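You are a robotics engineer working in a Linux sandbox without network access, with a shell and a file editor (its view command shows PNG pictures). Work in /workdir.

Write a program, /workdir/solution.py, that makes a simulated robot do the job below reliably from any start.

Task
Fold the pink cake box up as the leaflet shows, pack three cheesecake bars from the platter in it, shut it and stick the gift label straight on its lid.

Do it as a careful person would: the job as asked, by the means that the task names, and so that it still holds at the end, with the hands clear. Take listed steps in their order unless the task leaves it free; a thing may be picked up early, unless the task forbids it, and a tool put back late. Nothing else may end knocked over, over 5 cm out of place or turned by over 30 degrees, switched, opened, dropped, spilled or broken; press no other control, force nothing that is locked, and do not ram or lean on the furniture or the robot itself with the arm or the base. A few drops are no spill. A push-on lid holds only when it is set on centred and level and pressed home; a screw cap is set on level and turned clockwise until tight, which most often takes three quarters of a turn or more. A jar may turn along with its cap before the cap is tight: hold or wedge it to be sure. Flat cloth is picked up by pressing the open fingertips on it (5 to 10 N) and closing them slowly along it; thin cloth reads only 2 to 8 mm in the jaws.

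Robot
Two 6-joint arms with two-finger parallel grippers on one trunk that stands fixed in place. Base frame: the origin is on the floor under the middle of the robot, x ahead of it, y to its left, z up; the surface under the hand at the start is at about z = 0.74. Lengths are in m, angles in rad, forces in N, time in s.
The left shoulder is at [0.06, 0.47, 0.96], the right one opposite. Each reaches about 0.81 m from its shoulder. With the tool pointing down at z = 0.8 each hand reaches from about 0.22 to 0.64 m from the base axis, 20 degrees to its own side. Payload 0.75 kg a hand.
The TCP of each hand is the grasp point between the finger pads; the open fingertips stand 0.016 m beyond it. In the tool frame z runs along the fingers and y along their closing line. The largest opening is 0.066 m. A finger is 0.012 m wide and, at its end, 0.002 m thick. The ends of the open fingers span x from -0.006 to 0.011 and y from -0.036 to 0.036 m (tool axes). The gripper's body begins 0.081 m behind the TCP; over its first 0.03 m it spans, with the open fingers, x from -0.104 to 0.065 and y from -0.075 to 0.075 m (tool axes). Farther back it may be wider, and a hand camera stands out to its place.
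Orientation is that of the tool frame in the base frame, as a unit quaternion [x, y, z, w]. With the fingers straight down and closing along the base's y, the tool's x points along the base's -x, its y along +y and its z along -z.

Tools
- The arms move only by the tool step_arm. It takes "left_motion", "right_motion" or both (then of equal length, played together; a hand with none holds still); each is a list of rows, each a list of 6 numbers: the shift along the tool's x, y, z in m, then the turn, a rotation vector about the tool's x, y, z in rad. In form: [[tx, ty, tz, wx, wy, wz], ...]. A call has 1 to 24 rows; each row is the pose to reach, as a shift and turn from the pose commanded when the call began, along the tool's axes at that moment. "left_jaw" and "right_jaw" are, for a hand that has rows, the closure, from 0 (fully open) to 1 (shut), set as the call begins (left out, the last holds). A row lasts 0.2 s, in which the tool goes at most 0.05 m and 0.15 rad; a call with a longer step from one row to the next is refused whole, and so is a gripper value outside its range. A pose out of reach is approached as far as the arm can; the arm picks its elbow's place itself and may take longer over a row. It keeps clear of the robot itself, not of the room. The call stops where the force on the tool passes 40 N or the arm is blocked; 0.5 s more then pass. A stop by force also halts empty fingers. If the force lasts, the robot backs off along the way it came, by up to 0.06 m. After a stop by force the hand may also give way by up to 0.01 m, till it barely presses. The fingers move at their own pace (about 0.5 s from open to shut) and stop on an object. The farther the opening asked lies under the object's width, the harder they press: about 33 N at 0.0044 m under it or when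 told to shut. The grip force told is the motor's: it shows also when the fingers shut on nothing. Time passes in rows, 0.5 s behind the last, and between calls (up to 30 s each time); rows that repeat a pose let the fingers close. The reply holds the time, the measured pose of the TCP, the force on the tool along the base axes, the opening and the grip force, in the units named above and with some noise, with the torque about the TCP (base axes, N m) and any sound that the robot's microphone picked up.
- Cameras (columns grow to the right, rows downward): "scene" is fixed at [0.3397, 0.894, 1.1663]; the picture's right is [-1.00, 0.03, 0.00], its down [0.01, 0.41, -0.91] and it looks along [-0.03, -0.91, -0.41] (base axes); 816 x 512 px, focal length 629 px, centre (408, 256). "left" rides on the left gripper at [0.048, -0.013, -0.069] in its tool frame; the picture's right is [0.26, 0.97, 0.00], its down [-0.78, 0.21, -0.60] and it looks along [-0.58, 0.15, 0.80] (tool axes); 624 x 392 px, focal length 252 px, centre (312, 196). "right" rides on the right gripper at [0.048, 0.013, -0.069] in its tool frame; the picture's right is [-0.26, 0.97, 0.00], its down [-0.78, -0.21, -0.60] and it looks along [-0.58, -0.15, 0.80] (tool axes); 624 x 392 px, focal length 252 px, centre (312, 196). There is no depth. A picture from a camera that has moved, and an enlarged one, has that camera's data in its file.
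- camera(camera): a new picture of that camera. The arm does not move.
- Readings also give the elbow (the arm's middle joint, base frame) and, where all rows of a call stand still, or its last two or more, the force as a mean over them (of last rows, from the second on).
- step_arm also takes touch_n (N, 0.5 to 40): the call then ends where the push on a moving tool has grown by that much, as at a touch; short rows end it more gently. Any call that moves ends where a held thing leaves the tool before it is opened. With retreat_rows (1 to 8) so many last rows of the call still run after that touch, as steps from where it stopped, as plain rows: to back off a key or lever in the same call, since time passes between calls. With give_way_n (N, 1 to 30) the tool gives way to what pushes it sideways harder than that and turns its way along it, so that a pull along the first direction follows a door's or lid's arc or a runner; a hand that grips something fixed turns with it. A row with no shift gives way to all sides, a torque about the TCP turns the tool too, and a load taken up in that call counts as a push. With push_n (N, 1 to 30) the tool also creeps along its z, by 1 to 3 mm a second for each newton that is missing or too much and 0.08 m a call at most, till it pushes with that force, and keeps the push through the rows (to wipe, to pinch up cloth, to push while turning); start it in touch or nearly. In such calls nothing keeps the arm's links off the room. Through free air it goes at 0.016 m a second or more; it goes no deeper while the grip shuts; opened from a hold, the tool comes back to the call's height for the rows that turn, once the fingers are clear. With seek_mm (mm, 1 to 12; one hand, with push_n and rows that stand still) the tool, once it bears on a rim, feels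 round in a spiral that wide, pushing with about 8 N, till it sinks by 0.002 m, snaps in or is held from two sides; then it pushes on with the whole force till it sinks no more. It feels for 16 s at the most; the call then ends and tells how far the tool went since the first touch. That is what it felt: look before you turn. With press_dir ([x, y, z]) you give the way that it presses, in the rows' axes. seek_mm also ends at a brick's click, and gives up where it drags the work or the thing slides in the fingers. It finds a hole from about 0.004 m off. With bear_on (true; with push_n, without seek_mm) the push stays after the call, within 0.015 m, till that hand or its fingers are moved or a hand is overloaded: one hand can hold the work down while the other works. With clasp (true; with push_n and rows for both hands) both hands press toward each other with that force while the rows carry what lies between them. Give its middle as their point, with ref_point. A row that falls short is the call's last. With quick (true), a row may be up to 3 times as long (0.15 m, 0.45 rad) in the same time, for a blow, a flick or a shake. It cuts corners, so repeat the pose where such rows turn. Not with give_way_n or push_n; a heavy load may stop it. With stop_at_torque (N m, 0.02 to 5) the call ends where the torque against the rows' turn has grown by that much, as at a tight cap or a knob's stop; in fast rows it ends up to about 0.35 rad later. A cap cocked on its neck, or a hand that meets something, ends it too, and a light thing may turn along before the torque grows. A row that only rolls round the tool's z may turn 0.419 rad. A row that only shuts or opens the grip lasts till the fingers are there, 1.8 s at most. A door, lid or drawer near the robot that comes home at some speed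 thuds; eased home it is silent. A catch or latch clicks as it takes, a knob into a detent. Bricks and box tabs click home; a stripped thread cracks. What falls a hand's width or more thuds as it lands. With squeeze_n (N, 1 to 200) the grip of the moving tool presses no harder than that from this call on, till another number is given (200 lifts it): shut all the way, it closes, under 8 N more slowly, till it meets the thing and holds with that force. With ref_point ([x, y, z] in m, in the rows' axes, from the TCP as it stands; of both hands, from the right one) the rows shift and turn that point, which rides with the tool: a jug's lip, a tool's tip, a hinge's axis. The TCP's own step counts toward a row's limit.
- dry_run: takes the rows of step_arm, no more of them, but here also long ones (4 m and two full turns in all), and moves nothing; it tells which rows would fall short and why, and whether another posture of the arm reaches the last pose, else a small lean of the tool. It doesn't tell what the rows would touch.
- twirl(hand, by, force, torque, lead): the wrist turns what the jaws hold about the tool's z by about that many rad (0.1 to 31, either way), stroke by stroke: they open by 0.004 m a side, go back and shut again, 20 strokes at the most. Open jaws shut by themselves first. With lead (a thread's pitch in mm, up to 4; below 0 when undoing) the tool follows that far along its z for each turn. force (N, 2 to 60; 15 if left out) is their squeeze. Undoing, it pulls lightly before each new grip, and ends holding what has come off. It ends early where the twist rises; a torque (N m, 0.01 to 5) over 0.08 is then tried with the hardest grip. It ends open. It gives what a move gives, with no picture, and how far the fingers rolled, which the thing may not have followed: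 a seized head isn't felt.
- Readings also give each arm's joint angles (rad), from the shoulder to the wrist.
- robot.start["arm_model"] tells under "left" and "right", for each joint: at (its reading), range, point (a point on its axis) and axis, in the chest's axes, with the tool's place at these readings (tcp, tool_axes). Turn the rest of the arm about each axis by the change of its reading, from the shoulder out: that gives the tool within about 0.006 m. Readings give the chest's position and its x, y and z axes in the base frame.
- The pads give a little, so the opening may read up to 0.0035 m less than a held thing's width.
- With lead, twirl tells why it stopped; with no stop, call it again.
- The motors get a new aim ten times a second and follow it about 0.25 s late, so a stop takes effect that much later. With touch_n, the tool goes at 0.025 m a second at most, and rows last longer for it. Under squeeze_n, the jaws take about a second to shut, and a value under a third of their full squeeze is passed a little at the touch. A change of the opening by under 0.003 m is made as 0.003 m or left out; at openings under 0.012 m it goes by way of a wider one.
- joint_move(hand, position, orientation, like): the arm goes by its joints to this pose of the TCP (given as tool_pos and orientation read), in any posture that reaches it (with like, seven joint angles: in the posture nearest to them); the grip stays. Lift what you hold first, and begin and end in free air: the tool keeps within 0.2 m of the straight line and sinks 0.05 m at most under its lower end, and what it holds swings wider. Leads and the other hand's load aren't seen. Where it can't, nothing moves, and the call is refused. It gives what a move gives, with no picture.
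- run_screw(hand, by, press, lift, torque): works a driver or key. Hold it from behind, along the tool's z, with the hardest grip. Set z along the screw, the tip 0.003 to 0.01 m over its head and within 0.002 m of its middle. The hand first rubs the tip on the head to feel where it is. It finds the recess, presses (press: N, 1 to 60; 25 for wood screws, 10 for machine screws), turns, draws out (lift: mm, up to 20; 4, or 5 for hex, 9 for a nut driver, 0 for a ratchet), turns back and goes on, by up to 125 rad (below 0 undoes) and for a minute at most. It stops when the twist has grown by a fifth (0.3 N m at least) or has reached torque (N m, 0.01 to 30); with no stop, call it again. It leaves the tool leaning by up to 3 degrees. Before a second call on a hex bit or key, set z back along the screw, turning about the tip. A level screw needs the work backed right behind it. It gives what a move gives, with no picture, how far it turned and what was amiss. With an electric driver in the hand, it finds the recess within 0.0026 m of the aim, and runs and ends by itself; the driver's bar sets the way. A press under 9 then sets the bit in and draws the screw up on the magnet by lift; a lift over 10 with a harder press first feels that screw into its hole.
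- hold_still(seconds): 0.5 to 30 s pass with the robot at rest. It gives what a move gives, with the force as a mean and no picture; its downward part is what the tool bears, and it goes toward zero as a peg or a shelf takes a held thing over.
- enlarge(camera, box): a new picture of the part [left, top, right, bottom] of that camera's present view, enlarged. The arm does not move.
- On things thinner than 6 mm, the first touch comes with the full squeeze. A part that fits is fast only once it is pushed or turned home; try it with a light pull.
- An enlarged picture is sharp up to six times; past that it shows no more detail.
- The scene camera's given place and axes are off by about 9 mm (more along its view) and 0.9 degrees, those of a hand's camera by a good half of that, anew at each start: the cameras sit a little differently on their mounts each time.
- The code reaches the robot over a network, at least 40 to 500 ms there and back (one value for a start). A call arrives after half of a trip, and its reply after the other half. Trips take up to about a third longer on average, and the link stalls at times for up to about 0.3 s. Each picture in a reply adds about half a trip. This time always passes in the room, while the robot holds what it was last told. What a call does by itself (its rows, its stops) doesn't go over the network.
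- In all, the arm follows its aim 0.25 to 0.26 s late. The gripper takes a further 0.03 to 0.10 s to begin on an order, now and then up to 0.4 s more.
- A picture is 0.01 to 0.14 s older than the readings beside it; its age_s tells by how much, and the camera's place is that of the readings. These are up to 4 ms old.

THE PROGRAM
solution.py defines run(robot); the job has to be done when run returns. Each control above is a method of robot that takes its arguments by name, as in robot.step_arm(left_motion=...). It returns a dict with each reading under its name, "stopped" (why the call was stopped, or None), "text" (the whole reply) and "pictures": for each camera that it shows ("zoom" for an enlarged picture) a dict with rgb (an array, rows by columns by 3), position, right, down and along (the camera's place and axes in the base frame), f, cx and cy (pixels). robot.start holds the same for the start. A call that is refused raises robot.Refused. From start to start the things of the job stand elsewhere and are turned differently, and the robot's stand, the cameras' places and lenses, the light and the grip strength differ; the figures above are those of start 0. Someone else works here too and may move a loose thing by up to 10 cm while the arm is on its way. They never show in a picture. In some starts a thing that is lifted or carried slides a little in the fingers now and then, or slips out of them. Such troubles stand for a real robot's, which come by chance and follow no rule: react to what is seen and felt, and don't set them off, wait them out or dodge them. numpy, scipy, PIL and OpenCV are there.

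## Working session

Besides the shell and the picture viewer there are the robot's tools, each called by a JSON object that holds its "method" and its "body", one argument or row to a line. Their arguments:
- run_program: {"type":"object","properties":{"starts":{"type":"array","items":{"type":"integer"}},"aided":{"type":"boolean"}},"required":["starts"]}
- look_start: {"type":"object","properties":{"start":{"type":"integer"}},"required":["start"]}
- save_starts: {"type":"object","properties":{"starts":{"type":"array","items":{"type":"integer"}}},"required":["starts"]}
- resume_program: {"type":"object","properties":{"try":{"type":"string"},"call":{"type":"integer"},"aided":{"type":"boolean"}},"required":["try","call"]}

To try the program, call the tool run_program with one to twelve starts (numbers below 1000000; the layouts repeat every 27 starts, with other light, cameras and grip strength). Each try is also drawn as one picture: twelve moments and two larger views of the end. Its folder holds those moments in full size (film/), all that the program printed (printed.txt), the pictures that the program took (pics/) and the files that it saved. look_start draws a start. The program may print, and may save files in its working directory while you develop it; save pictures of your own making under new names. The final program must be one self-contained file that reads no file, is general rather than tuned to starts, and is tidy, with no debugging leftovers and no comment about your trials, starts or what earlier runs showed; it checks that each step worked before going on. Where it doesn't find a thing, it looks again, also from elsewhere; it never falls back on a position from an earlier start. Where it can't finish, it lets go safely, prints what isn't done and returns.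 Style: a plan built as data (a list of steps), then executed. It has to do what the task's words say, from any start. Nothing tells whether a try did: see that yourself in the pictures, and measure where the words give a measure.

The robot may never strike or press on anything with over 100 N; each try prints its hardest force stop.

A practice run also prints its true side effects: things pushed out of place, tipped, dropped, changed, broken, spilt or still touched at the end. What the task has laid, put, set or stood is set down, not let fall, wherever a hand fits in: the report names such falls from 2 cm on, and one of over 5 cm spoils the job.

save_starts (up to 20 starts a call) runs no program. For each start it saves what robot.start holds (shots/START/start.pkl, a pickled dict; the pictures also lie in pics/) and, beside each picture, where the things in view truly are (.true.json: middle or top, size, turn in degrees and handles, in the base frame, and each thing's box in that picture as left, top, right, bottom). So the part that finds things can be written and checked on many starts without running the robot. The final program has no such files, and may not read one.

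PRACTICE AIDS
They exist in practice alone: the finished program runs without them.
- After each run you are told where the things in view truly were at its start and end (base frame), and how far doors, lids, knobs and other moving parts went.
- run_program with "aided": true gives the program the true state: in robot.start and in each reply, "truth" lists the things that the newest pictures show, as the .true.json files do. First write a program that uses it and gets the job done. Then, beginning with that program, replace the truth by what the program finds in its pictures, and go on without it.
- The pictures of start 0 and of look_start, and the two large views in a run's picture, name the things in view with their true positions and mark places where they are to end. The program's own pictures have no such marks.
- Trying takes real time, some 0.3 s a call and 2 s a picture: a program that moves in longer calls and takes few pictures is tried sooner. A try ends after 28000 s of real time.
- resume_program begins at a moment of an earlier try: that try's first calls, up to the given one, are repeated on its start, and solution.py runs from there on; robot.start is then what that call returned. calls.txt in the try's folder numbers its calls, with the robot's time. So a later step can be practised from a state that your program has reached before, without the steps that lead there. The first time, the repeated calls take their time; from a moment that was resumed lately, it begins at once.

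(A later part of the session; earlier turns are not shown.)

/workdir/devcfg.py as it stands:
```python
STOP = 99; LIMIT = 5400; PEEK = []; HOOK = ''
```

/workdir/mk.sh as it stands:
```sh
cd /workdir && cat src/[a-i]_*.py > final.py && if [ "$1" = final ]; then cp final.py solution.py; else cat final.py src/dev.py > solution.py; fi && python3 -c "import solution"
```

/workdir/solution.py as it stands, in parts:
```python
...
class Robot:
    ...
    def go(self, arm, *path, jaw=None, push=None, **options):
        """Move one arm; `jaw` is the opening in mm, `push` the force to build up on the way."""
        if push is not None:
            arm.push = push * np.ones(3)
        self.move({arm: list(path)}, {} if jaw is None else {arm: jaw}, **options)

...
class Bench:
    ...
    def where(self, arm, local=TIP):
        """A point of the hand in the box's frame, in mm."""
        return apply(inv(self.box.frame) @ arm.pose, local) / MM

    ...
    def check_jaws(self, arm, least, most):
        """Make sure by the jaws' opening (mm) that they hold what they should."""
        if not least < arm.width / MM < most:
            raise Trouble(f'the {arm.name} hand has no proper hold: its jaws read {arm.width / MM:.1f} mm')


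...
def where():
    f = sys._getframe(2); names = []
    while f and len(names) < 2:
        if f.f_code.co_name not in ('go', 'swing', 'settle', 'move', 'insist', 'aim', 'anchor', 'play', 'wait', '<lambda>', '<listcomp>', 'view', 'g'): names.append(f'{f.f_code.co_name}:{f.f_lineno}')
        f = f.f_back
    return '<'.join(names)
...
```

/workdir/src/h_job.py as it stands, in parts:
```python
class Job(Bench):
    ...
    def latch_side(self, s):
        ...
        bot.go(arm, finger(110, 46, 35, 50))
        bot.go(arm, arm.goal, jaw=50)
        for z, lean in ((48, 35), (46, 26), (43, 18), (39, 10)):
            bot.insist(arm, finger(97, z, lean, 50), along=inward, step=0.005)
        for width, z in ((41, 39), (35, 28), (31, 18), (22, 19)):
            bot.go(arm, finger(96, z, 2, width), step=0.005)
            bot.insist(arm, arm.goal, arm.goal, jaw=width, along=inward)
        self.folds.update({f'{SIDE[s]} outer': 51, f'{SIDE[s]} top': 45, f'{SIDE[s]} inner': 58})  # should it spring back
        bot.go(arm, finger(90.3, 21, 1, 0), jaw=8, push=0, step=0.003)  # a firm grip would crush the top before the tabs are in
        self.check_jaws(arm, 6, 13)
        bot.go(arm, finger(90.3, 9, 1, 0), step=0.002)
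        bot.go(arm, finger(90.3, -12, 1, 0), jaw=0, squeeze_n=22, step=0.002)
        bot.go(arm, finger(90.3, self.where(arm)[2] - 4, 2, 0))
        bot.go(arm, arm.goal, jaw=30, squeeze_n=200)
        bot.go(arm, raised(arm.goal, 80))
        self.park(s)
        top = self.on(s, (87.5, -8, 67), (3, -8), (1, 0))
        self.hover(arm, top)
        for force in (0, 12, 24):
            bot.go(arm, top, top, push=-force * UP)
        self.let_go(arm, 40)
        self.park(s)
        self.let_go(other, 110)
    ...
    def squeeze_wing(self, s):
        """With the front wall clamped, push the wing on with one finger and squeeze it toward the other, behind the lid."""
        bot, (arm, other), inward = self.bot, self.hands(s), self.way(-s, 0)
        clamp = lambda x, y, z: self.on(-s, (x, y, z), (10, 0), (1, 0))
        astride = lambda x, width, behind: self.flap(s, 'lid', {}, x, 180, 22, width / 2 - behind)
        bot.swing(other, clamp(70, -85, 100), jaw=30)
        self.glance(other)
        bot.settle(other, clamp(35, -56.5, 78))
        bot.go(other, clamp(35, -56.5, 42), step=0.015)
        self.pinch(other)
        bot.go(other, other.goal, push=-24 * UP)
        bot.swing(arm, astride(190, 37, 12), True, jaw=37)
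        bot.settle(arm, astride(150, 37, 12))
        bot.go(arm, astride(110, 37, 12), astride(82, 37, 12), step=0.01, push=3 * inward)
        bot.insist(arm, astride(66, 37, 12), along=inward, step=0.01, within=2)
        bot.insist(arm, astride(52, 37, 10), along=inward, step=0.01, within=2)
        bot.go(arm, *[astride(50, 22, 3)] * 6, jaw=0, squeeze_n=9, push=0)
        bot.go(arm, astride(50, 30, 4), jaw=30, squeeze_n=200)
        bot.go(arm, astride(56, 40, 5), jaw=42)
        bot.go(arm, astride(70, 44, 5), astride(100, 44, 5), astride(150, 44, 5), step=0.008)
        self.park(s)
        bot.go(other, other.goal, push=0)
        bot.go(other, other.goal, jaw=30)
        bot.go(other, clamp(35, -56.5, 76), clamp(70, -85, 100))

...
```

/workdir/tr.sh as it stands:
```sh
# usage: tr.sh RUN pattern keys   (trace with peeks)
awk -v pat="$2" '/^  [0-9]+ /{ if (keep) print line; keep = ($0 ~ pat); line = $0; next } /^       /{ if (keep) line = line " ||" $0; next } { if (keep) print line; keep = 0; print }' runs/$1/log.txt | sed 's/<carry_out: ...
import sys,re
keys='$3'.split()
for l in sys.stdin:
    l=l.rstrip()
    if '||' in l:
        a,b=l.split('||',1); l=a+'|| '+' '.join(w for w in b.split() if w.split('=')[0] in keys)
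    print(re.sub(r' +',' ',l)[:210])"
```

```bash
cd /workdir && python3 - <<'E'
import sys; sys.path.insert(0,'dev'); from sub import sub
sub('src/h_job.py',"""        bot.go(arm, finger(90.3, 21, 1, 0), jaw=8, push=0, step=0.003)  # a firm grip would crush the top before the tabs are in
        self.check_jaws(arm, 6, 13)
        bot.go(arm, finger(90.3, 9, 1, 0), step=0.002)
        bot.go(arm, finger(90.3, -12, 1, 0), jaw=0, squeeze_n=22, step=0.002)
        bot.go(arm, finger(90.3, self.where(arm)[2] - 4, 2, 0))
        bot.go(arm, arm.goal, jaw=30, squeeze_n=200)
""","""        bot.go(arm, finger(95, 22, 2, 14), jaw=14, step=0.003)  # shut jaws would carry the tabs past their slots
        bot.go(arm, finger(95, 19, 2, 10.7), jaw=10.7, step=0.001)
        bot.go(arm, finger(96, 13, 2, 10.7), push=0, step=0.001)
        bot.go(arm, finger(97, 8, 2, 10.7), push=-2 * inward, step=0.001)
        bot.go(arm, finger(95, 4, 2, 10.7), push=2 * inward, step=0.001)
        self.check_jaws(arm, 6, 13)
        bot.go(arm, finger(95, 6, 2, 10.7), jaw=30, push=0)
""")
sub('src/h_job.py',"""        bot.go(arm, *[astride(50, 22, 3)] * 6, jaw=0, squeeze_n=9, push=0)
""","""        bot.go(arm, *[astride(50, 22, 3)] * 16, jaw=7, squeeze_n=15, push=0)
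""")
E
sh mk.sh; rm -f log.txt; L=$(grep -n "shut jaws would carry" solution.py | cut -d: -f1); echo "STOP = 13; LIMIT = 300; PEEK = ['latch_side:%d' % ($L + i) for i in (0, 1, 2, 3, 4, 6, 12)]; HOOK = ''" > devcfg.py; cat devcfg.py; sed -n "$L,+13p" solution.py | cut -c1-80; grep 'next 12' runs/094_start93/log.txt runs/094_start56/log.txt | cut -c1-80; awk '/next 24/{p=1} p' runs/094_start87/log.txt | grep -v 'park\|hover' | sed 's/<carry_out:[0-9]*//; s/ step / /' | cut -c1-200 | tail -75 | grep -v 'stick_label:15[89]. L'
```

```text
STOP = 13; LIMIT = 300; PEEK = ['latch_side:%d' % (1371 + i) for i in (0, 1, 2, 3, 4, 6, 12)]; HOOK = ''
        bot.go(arm, finger(95, 22, 2, 14), jaw=14, step=0.003)  # shut jaws woul
        bot.go(arm, finger(95, 19, 2, 10.7), jaw=10.7, step=0.001)
        bot.go(arm, finger(96, 13, 2, 10.7), push=0, step=0.001)
        bot.go(arm, finger(97, 8, 2, 10.7), push=-2 * inward, step=0.001)
        bot.go(arm, finger(95, 4, 2, 10.7), push=2 * inward, step=0.001)
        self.check_jaws(arm, 6, 13)
        bot.go(arm, finger(95, 6, 2, 10.7), jaw=30, push=0)
        bot.go(arm, raised(arm.goal, 80))
        self.park(s)
        top = self.on(s, (87.5, -8, 67), (3, -8), (1, 0))
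        self.hover(arm, top)
        for force in (0, 12, 24):
            bot.go(arm, top, top, push=-force * UP)
        self.let_go(arm, 40)
runs/094_start93/log.txt:== call 536 t=1151 next 12:latch the left wall | F=89 B
runs/094_start56/log.txt:== call 524 t=1088 next 12:latch the left wall | F=91 B
  1074 came look:1032 left
  1075 came look:1032 right
LOOK 1075 1757/0.99 cpu 0.8 err [76.2 21.9 -1.1] lid-6 || F=89 B=91 lid=92 T=88 LFE=90 LBE=90 LW=89 LO=90 LT=89 LI=90 RFE=90 RBE=90 RW=89 RO=90 RT=86 RI=93 | 0.336 0.000 -90 tilt 0
  1076 seek_label:1019<peel_label:1548 R[472.7  23.9 361.8] F[ 1 -2 -2] w66.0
  1077 came seek_label:1020<peel_label:1548 right
LABEL (array([ 0.431, -0.37 ]), -84.5) [[0.431, -0.372, 0.816], -84.0]
  1078 peel_label:1556<stick_label:1577 R[394.5  -5.4 174.4] F[-1  0  2] w61.0
  1079 peel_label:1557<stick_label:1577 R[395.5 -12.2 143.2] F[0 0 2] w61.0
  1080 peel_label:1557<stick_label:1577 R[393.8 -13.9 138. ] F[0 0 0] w61.0
  1081 peel_label:1557<stick_label:1577 R[394.2 -15.3 135.7] F[ 0 -1  1] w61.0
  1082 came find_again:1440<peel_label:1558 right
AGAIN (array([ 0.4338, -0.371 ,  0.815 ]), -84.0) [ 0.4312 -0.3697  0.815 ] -84.5
  1083 peel_label:1559<stick_label:1577 R[398.   -2.5  96.9] F[-1  1  1] w61.0
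  1084 peel_label:1559<stick_label:1577 R[398.5  -3.3  93.5] F[0 0 2] w61.0
  1085 peel_label:1559<stick_label:1577 R[398.9  -2.8  93.6] F[0 2 1] w61.0
  1086 peel_label:1560<stick_label:1577 R[395.    6.1  74. ] F[ 1 -2  0] w61.0
  1087 peel_label:1560<stick_label:1577 R[394.5   7.   73.1] F[ 1 -2  1] w61.0
  1088 peel_label:1560<stick_label:1577 R[394.4   7.1  72.9] F[ 0 -1  0] w61.0
  1089 peel_label:1561<stick_label:1577 R[392.9  14.5  70.8] F[ 0 -2  1] w61.0
  1090 peel_label:1561<stick_label:1577 R[392.2  16.3  71.3] F[ 0 -2  0] w61.0
  1091 peel_label:1562<stick_label:1577 R[392.5  18.7  86.3] F[ 0  0 -2] w61.0
  1092 peel_label:1563<stick_label:1577 R[394.3   6.9  89.3] F[-1  2 -1] w26.0
  1093 peel_label:1563<stick_label:1577 R[394.3   6.9  89.3] F[0 1 0] w26.0
  1094 peel_label:1563<stick_label:1577 R[394.    7.4  89.5] F[-1  0  0] w26.0
  1095 peel_label:1564<stick_label:1577 R[394.6   7.3  89.5] F[ 1 -2  0] w0.2
  1096 peel_label:1565<stick_label:1577 R[393.1  29.8 183.5] F[ 1  0 -2] w0.2
  1097 came has_moved:1045<stick_label:1578 left
  1098 came has_moved:1045<stick_label:1578 scene
  1099 stick_label:1583 R[ 19.  -21.6 180.4] F[3 0 0] w0.2
  1100 stick_label:1584 R[ 20.7 -16.8 120.8] F[-1  1  1] w0.2
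  1101 stick_label:1584 R[ 21.2 -16.3 119.9] F[-1  1 -1] w0.2
  1102 stick_label:1584 R[ 21.3 -16.1 119.9] F[-2  0 -1] w0.2
  1105 came label_over_lid:1570<stick_label:1585 left
LABELBOX [ 24.9   4.2 104. ] 0.1
OVERLID (array([ 0.003 , -0.0001,  0.    ]), -1.0) [[0.416, -0.003, 0.844], -91.0, 33] box [  0.4122   0.0219 -91.0704] [0.336, 0.0, 0.741] -90.0
  1106 stick_label:1586 R[ 19.2 -15.3 120.9] F[-1  0  0] w0.2
  1107 stick_label:1586 R[ 18.4 -15.5 120.8] F[-2  0  0] w0.2
  1108 stick_label:1586 R[ 18.3 -15.6 120.5] F[-1  0 -1] w0.2
  1109 stick_label:1587 R[ 13.9 -29.1  78.5] F[ 0  0 -1] w0.2
  1116 stick_label:1589 R[ 13.5 -28.   80. ] F[ 1  1 -1] w12.2
  1117 stick_label:1590 R[ 11.2 -75.6  74.2] F[-4  1 -1] w12.2
  1118 stick_label:1591 R[ 17.9 -65.1 129.5] F[ 0 -1 -1] w12.2
  1138 label_over_lid:1569<stick_label:1600 L[-31.7  22.7 188.7] F[2 2 0] w65.8
  1139 came label_over_lid:1570<stick_label:1600 left
LABELBOX [15.1 -7.  64. ] 1.1
OVERLID (array([-0.006 , -0.0021,  0.    ]), 1.0) [[0.405, 0.007, 0.804], -90.0, 2] box [  0.4122   0.0219 -91.0704] [0.336, 0.0, 0.741] -90.0
  1142 came look:1032 scene
  1143 came look:1032 left
  1144 came look:1032 right
LOOK 1144 1163/0.99 cpu 0.7 err [76.  22.5 -1.2] lid-6 || F=89 B=91 lid=91 T=88 LFE=90 LBE=90 LW=89 LO=90 LT=89 LI=90 RFE=90 RBE=90 RW=89 RO=90 RT=86 RI=93 | 0.336 0.000 -90 tilt 0
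  1145 hold checkpoint:1771<run_:1801
== call 1145 t=1845 next 25:end | F=89 B=91 lid=91 T=88 LFE=90 LBE=90 LW=89 LO=90 LT=89 LI=90 RFE=90 RBE=90 RW=89 RO=90 RT=86 RI=93 | 0.336 0.000 -90 tilt 0
PRINT END 25 t=1845 real 2455 | F=89 B=91 lid=91 T=88 LFE=90 LBE=90 LW=89 LO=90 LT=89 LI=90 RFE=90 RBE=90 RW=89 RO=90 RT=86 RI=93 | 0.336 0.000 -90 tilt 0
```

{"method": "resume_program", "body": {
  "try": "094_start93",
  "call": 536,
  "aided": true
}}

```text
start 93: the program ran to its end; ended at 1758 s after 338 calls; force stops 0; side effects: none; picture: runs/096_start93/film.png
truly, at the start (base frame, m): pink cake box middle [0.359, 0.03, 0.741], turned -119.0 degrees; cheesecake bar middle [0.355, 0.311, 0.758], turned 13.0 degrees; pink cake box inside top [0.362, 0.028, 0.743], turned -119.0 degrees; cheesecake bar middle [0.341, 0.388, 0.758], turned 8.0 degrees; cheesecake bar middle [0.327, 0.465, 0.758], turned 12.0 degrees; gift label middle [0.554, -0.308, 0.815], turned -93.0 degrees; platter middle [0.341, 0.388, 0.743], turned 10.0 degrees; pink cake box left front ear middle [0.338, 0.172, 0.741], turned to -0.0 degrees (shut 90.0, open 0.0); pink cake box right outer wall middle [0.299, -0.08, 0.741], turned to -0.0 degrees (shut 90.0, open 0.0); pink cake box left inner wall middle [0.452, 0.2, 0.741], turned to 0.0 degrees (shut 90.0, open 0.0); pink cake box right front ear middle [0.228, -0.03, 0.741], turned to -0.0 degrees (shut 90.0, open 0.0); pink cake box left wall top middle [0.436, 0.17, 0.741], turned to 0.0 degrees (shut 90.0, open 0.0); pink cake box right wall top middle [0.282, -0.111, 0.741], turned to 0.0 degrees (shut 90.0, open 0.0); pink cake box front wall middle [0.282, 0.072, 0.741], turned to 0.0 degrees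 (shut 90.0, open 0.0); pink cake box left outer wall middle [0.419, 0.139, 0.741], turned to -0.0 degrees (shut 90.0, open 0.0); pink cake box right inner wall middle [0.265, -0.141, 0.741], turned to 0.0 degrees (shut 90.0, open 0.0)
truly, at the end (base frame, m): pink cake box middle [0.336, -0.026, 0.741], turned -87.0 degrees; cheesecake bar middle [0.355, 0.311, 0.758], turned 13.0 degrees; pink cake box inside top [0.34, -0.026, 0.743], turned -87.0 degrees; cheesecake bar middle [0.341, 0.388, 0.758], turned 8.0 degrees; cheesecake bar middle [0.327, 0.465, 0.758], turned 12.0 degrees; gift label middle [0.554, -0.308, 0.815], turned -93.0 degrees; pink cake box right lid wing middle [0.41, -0.128, 0.859], turned to 0.1 degrees (shut 90.0, open 0.0); pink cake box right inner wall middle [0.345, -0.218, 0.754], turned to 22.0 degrees (shut 90.0, open 0.0); pink cake box left lid wing middle [0.4, 0.082, 0.859], turned to 0.0 degrees (shut 90.0, open 0.0); pink cake box left wall top middle [0.33, 0.106, 0.794], turned to 37.8 degrees (shut 90.0, open 0.0); pink cake box right front ear middle [0.307, -0.119, 0.773], turned to 86.8 degrees (shut 90.0, open 0.0); pink cake box right wall top middle [0.343, -0.186, 0.742], turned to 0.5 degrees (shut 90.0, open 0.0); pink cake box left inner wall middle [0.331, 0.077, 0.809], turned to 69.9 degrees (shut 90.0, open 0.0); pink cake box right back ear middle [0.375, -0.118, 0.774], turned to 81.3 degrees (shut 90.0, open 0.0); pink cake box tuck flap middle [0.415, -0.022, 0.941], turned to -0.0 degrees (shut 90.0, open 0.0); pink cake box right outer wall middle [0.342, -0.151, 0.742], turned to 0.1 degrees (shut 90.0, open 0.0)
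truly, parts that move: pink cake box left front ear turns from 90 (shut) to 0 (open) degrees: -0 at the start, -14.6 to 146.5 on the way, 87 at the end; pink cake box right outer wall turns from 90 (shut) to 0 (open) degrees: -0 at the start, -0.2 to 0.7 on the way, 0.1 at the end; pink cake box left inner wall turns from 90 (shut) to 0 (open) degrees: 0 at the start, 0 to 117.3 on the way, 69.9 at the end; pink cake box right front ear turns from 90 (shut) to 0 (open) degrees: -0 at the start, -31.2 to 147.2 on the way, 86.8 at the end; pink cake box left wall top turns from 90 (shut) to 0 (open) degrees: 0 at the start, -3 to 71.1 on the way, 37.8 at the end; pink cake box right wall top turns from 90 (shut) to 0 (open) degrees: 0 at the start, -1.1 to 1.5 on the way, 0.5 at the end; pink cake box front wall turns from 90 (shut) to 0 (open) degrees: 0 at the start, 0 to 149.3 on the way, 87.7 at the end; pink cake box left outer wall turns from 90 (shut) to 0 (open) degrees: -0 at the start, -0.1 to 90.3 on the way, 51.7 at the end
FAILED 12 latch the left wall it did not work in 4 tries
END step 12 t=1758 real 781 | F=88 B=84 LFE=87 LBE=90 LO=52 LT=38 LI=70 RFE=87 RBE=81 RI=22 | 0.336 -0.026 -87 tilt 0
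```

```bash
cd /workdir; cat /tmp/lt.sh; sh /tmp/lt.sh 096_start93 | cut -c1-220 | head -120
```

```text
sh tr.sh $1 "step .*(latch_side)" "LO LT LI RO RT RI F B RBE" | grep -v 'park\|hover\|hold\|let_go\|LIFT' | awk '!/w(6[0-9]|5[0-9]|49)\./' | sed 's/latch_side//; s/stopped in row.*||/STOP ||/' | cut -c1-170
resume /workdir/ck/1150.80_0.2954_0.3027.pkl /workdir/ck/1150.80_0.2954_0.3025.pkl
LOOK 539 4521/0.85 cpu 0.6 err [-3.5 -4.9 -0.3] RFE+5 || F=89 B=81 LO=42 LT=40 LI=24 RBE=82 RI=22
 574 :1369 L[-74.8 -21.8 42.4] F[-2 -1 2] w41.2
 575 :1368 L[-75.8 -22.6 32.2] F[1 0 3] w40.8
 576 :1369 L[-78. -22.5 30.7] F[1 0 2] w34.0
 577 :1368 L[-78.6 -21.9 22.4] F[2 1 3] w33.6
 578 :1369 L[-79.6 -22. 20.6] F[0 0 2] w30.8
 579 :1368 L[-83.1 -22.6 19.7] F[ 4 2 -1] w31.0
 580 :1369 L[-84. -22.9 19.6] F[ 4 1 -2] w20.4
 581 :1371 L[-87.1 -22.9 21.8] F[ 3 1 -1] w14.0 || F=88.6 B=81.2 LO=89.7 LT=65.3 LI=108.7 RBE=81.6 RI=22.1
 583 :1372 L[-88.8 -22.2 20.8] F[ 1 1 -1] w11.6 || F=88.6 B=81.7 LO=90.1 LT=62.7 LI=114.9 RBE=81.6 RI=22.1
 585 :1373 L[-89.6 -22.4 14.8] F[0 0 2] w11.6 || F=88.6 B=81.8 LO=90.2 LT=63.5 LI=115.5 RBE=81.6 RI=22.1
 587 :1374 L[-90.5 -22.3 11.7] F[4 0 3] w12.0 || F=88.6 B=81.9 LO=90.2 LT=63.9 LI=115.8 RBE=81.6 RI=22.1
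 589 :1375 L[-88.5 -21.1 6.6] F[-3 -2 3] w10.6 || F=88.6 B=82.0 LO=90.1 LT=64.0 LI=114.4 RBE=81.6 RI=22.1
 591 :1377 L[-88.5 -21.7 6.7] F[ 1 0 -1] w29.8 || F=88.6 B=82.0 LO=89.4 LT=62.8 LI=106.3 RBE=81.6 RI=22.1
 593 :1378 L[-92. -22.4 84.6] F[ 0 0 -1] w29.6
 607 :1383 L[-85.6 -8.6 69.3] F[ 0 -2 2] w0.0 || F=88.6 B=81.9 LO=50.8 LT=42.2 LI=75.2 RBE=81.6 RI=22.1
 609 :1383 L[-84.7 -8.1 68.4] F[ 3 0 14] w0.0 || F=88.6 B=82.1 LO=51.9 LT=40.7 LI=77.0 RBE=81.6 RI=22.1
 611 :1383 L[-85.2 -8.1 68.1] F[ 3 0 23] w0.0 || F=88.6 B=82.8 LO=51.5 LT=37.5 LI=80.7 RBE=81.6 RI=22.1
LOOK 623 4060/0.67 4061/0.79 4062/0.67 4063/0.79 cpu 9.9 err [-2.4 -4. -0.8] LO+31 LT+52 LI+21 RFE+5 || F=89 B=84 LO=49 LT=38 LI=69 RBE=82 RI=22
 658 :1369 L[-74.8 -21.9 40.4] F[-3 -1 1] w41.4
 659 :1368 L[-76.3 -22.3 30.2] F[1 0 2] w41.2
 660 :1369 L[-77.9 -22.3 27.8] F[0 1 1] w36.0
 661 :1368 L[-78.6 -21.8 20.5] F[1 0 1] w36.0
 662 :1369 L[-79.7 -22.6 18. ] F[1 0 0] w31.2
 663 :1368 L[-83.4 -23.1 17.4] F[ 4 2 -1] w31.2
 664 :1369 L[-83.5 -23.1 18.2] F[ 4 2 -2] w22.4
 665 :1369 L[-83.9 -23.2 18.2] F[ 4 1 -2] w22.4
 666 :1369 L[-84.2 -22.9 18.2] F[ 3 1 -2] w22.4
 667 :1371 L[-86.8 -22.3 20. ] F[ 4 2 -2] w12.4 || F=88.3 B=82.1 LO=90.0 LT=60.2 LI=115.5 RBE=81.5 RI=22.1
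 669 :1372 L[-88.1 -22. 19.5] F[3 2 0] w10.6 || F=88.3 B=82.1 LO=90.2 LT=62.7 LI=116.0 RBE=81.5 RI=22.1
 671 :1373 L[-89. -21.8 14.5] F[2 0 3] w10.8 || F=88.3 B=82.1 LO=90.2 LT=64.4 LI=115.4 RBE=81.5 RI=22.1
 673 :1374 L[-89.5 -22.2 10.3] F[ 4 -1 4] w11.6 || F=88.3 B=82.1 LO=90.2 LT=64.7 LI=115.1 RBE=81.5 RI=22.1
 675 :1375 L[-87.7 -21.5 6.1] F[-2 -2 2] w10.6 || F=88.3 B=82.1 LO=90.1 LT=64.4 LI=114.0 RBE=81.5 RI=22.1
 677 :1377 L[-88.1 -21.9 6.3] F[ 0 1 -1] w30.0 || F=88.3 B=82.1 LO=89.4 LT=63.0 LI=106.6 RBE=81.5 RI=22.1
 679 :1378 L[-90.4 -21.6 83.6] F[ 1 0 -1] w29.8
 693 :1383 L[-86.4 -7.8 68.8] F[ 0 -1 2] w0.0 || F=88.3 B=82.0 LO=50.8 LT=42.1 LI=75.3 RBE=81.5 RI=22.0
 695 :1383 L[-85.6 -7.6 68.3] F[ 2 1 16] w0.0 || F=88.3 B=82.3 LO=50.8 LT=40.7 LI=77.0 RBE=81.5 RI=22.0
 697 :1383 L[-85.8 -7.5 67.9] F[ 4 1 24] w0.0 || F=88.3 B=82.9 LO=51.5 LT=38.2 LI=79.9 RBE=81.5 RI=22.0
LOOK 709 4073/0.67 4065/0.86 4072/0.68 4067/0.85 cpu 9.1 err [-2.3 -3.8 -1. ] LO+19 LT+51 LI+21 RFE+5 || F=88 B=84 LO=49 LT=38 LI=69 RBE=82 RI=22
 739 :1369 L[-75.7 -24.3 41.7] F[-3 -1 1] w41.2
 740 :1368 L[-76. -24.3 31.7] F[1 0 1] w41.0
 741 :1369 L[-77. -24.7 30.1] F[0 1 1] w35.2
 742 :1369 L[-77.1 -24.7 29.9] F[ 1 -1 1] w35.2
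 743 :1369 L[-78.8 -24.8 28.9] F[ 0 -1 1] w35.2
 744 :1368 L[-79.6 -23.3 20.7] F[1 1 2] w35.2
 745 :1369 L[-80.4 -23.1 19.7] F[1 0 3] w31.2
 746 :1368 L[-85.5 -23.5 18.2] F[ 4 1 -2] w31.4
 747 :1369 L[-85.7 -23.5 18.5] F[ 2 1 -2] w22.6
 748 :1371 L[-87.2 -23.9 21.3] F[ 4 1 -2] w14.0 || F=88.0 B=82.2 LO=90.0 LT=59.4 LI=115.7 RBE=81.4 RI=22.0
 750 :1372 L[-88. -24.1 20. ] F[2 0 0] w11.2 || F=88.0 B=82.2 LO=90.2 LT=61.4 LI=116.7 RBE=81.4 RI=22.0
 752 :1373 L[-89.3 -24.2 16.1] F[3 0 2] w11.6 || F=88.0 B=82.2 LO=90.2 LT=63.5 LI=116.3 RBE=81.4 RI=22.0
 754 :1374 L[-89.5 -23.6 10.9] F[ 4 -1 3] w12.0 || F=88.0 B=82.2 LO=90.2 LT=63.7 LI=116.0 RBE=81.4 RI=22.0
 756 :1375 L[-87.5 -22.3 6.2] F[-1 -1 1] w11.2 || F=88.0 B=82.2 LO=90.2 LT=64.1 LI=115.7 RBE=81.4 RI=22.0
 758 :1377 L[-90. -22.6 6.1] F[ 0 0 -2] w30.4 || F=88.0 B=82.2 LO=89.6 LT=61.3 LI=109.8 RBE=81.4 RI=22.0
 760 :1378 L[-93. -22.5 84.1] F[ 0 0 -2] w30.2
 773 :1383 L[-86.8 -7.6 68.8] F[1 0 3] w0.0 || F=88.0 B=82.1 LO=49.9 LT=41.9 LI=75.7 RBE=81.4 RI=22.0
 775 :1383 L[-85.4 -7.7 68.5] F[ 3 1 14] w0.0 || F=88.0 B=82.2 LO=51.3 LT=41.6 LI=76.2 RBE=81.4 RI=22.0
 777 :1383 L[-85.7 -7.5 68.1] F[ 2 2 23] w0.0 || F=88.0 B=82.8 LO=51.2 LT=38.1 LI=80.1 RBE=81.4 RI=22.0
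LOOK 789 4077/0.70 4070/0.85 cpu 2.4 err [-1.9 -4.2 -1.1] LO+22 LT+50 LI+20 RFE+5 || F=88 B=84 LO=49 LT=38 LI=70 RBE=81 RI=22
 820 :1369 L[-75.1 -24.5 41.1] F[-3 0 1] w39.6
 821 :1368 L[-75.7 -25. 30.8] F[1 0 3] w39.6
 822 :1369 L[-78. -26. 28.2] F[0 0 1] w34.8
 823 :1368 L[-78.1 -25.1 21. ] F[1 0 2] w34.8
 824 :1369 L[-78.8 -25. 19. ] F[2 1 1] w30.8
 825 :1369 L[-78.8 -24.9 18.8] F[0 0 2] w30.8
 826 :1369 L[-81.5 -24.9 17.5] F[ 1 -1 1] w30.8
 827 :1368 L[-85.1 -24.5 17.6] F[ 4 1 -1] w30.8
 828 :1369 L[-85.5 -24.4 18. ] F[ 3 1 -1] w22.2
 829 :1371 L[-87.4 -24.6 20.2] F[ 4 2 -3] w12.0 || F=87.8 B=82.7 LO=90.0 LT=59.7 LI=115.5 RBE=81.3 RI=22.0
 831 :1372 L[-88.5 -24.5 18.8] F[3 0 0] w11.6 || F=87.8 B=82.7 LO=90.3 LT=62.4 LI=116.9 RBE=81.3 RI=22.0
 833 :1373 L[-89.1 -23.8 15.1] F[1 0 2] w11.6 || F=87.8 B=82.7 LO=90.3 LT=63.3 LI=116.5 RBE=81.3 RI=22.0
 835 :1374 L[-88.9 -24.1 11.1] F[2 0 2] w12.0 || F=87.8 B=82.7 LO=90.2 LT=63.5 LI=116.3 RBE=81.3 RI=22.0
 837 :1375 L[-87.3 -23.9 7.1] F[-6 -1 2] w10.2 || F=87.8 B=82.7 LO=90.2 LT=63.5 LI=115.3 RBE=81.3 RI=22.0
 839 :1377 L[-86.9 -24.3 7.9] F[0 0 0] w30.4 || F=87.8 B=82.7 LO=89.4 LT=60.3 LI=108.1 RBE=81.3 RI=22.0
 841 :1378 L[-89.6 -25.6 84.6] F[ 0 0 -1] w30.2
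 856 :1383 L[-84.6 -7.3 69.2] F[-1 -2 0] w0.0 || F=87.7 B=82.6 LO=51.9 LT=41.9 LI=75.2 RBE=81.3 RI=22.0
 858 :1383 L[-84.4 -7.8 68. ] F[ 1 0 12] w0.0 || F=87.7 B=82.7 LO=53.0 LT=41.3 LI=76.0 RBE=81.3 RI=22.0
 860 :1383 L[-84. -7.8 67.5] F[ 3 0 19] w0.0 || F=87.7 B=83.3 LO=53.3 LT=37.7 LI=80.0 RBE=81.3 RI=22.0
LOOK 872 4084/0.76 4078/0.85 cpu 2.4 err [-2.3 -4.1 -1.1] LO-6 LT+52 LI+20 RFE+5 || F=88 B=84 LO=52 LT=38 LI=70 RBE=81 RI=22
PRINT FAILED 12 latch the left wall it did not work in 4 tries
PRINT END 12 t=1758 real 781 | F=88 B=84 LFE=87 LBE=90 LO=52 LT=38 LI=70 RFE=87 RBE=81 RI=22 | 0.336 -0.026 -87 tilt 0
```

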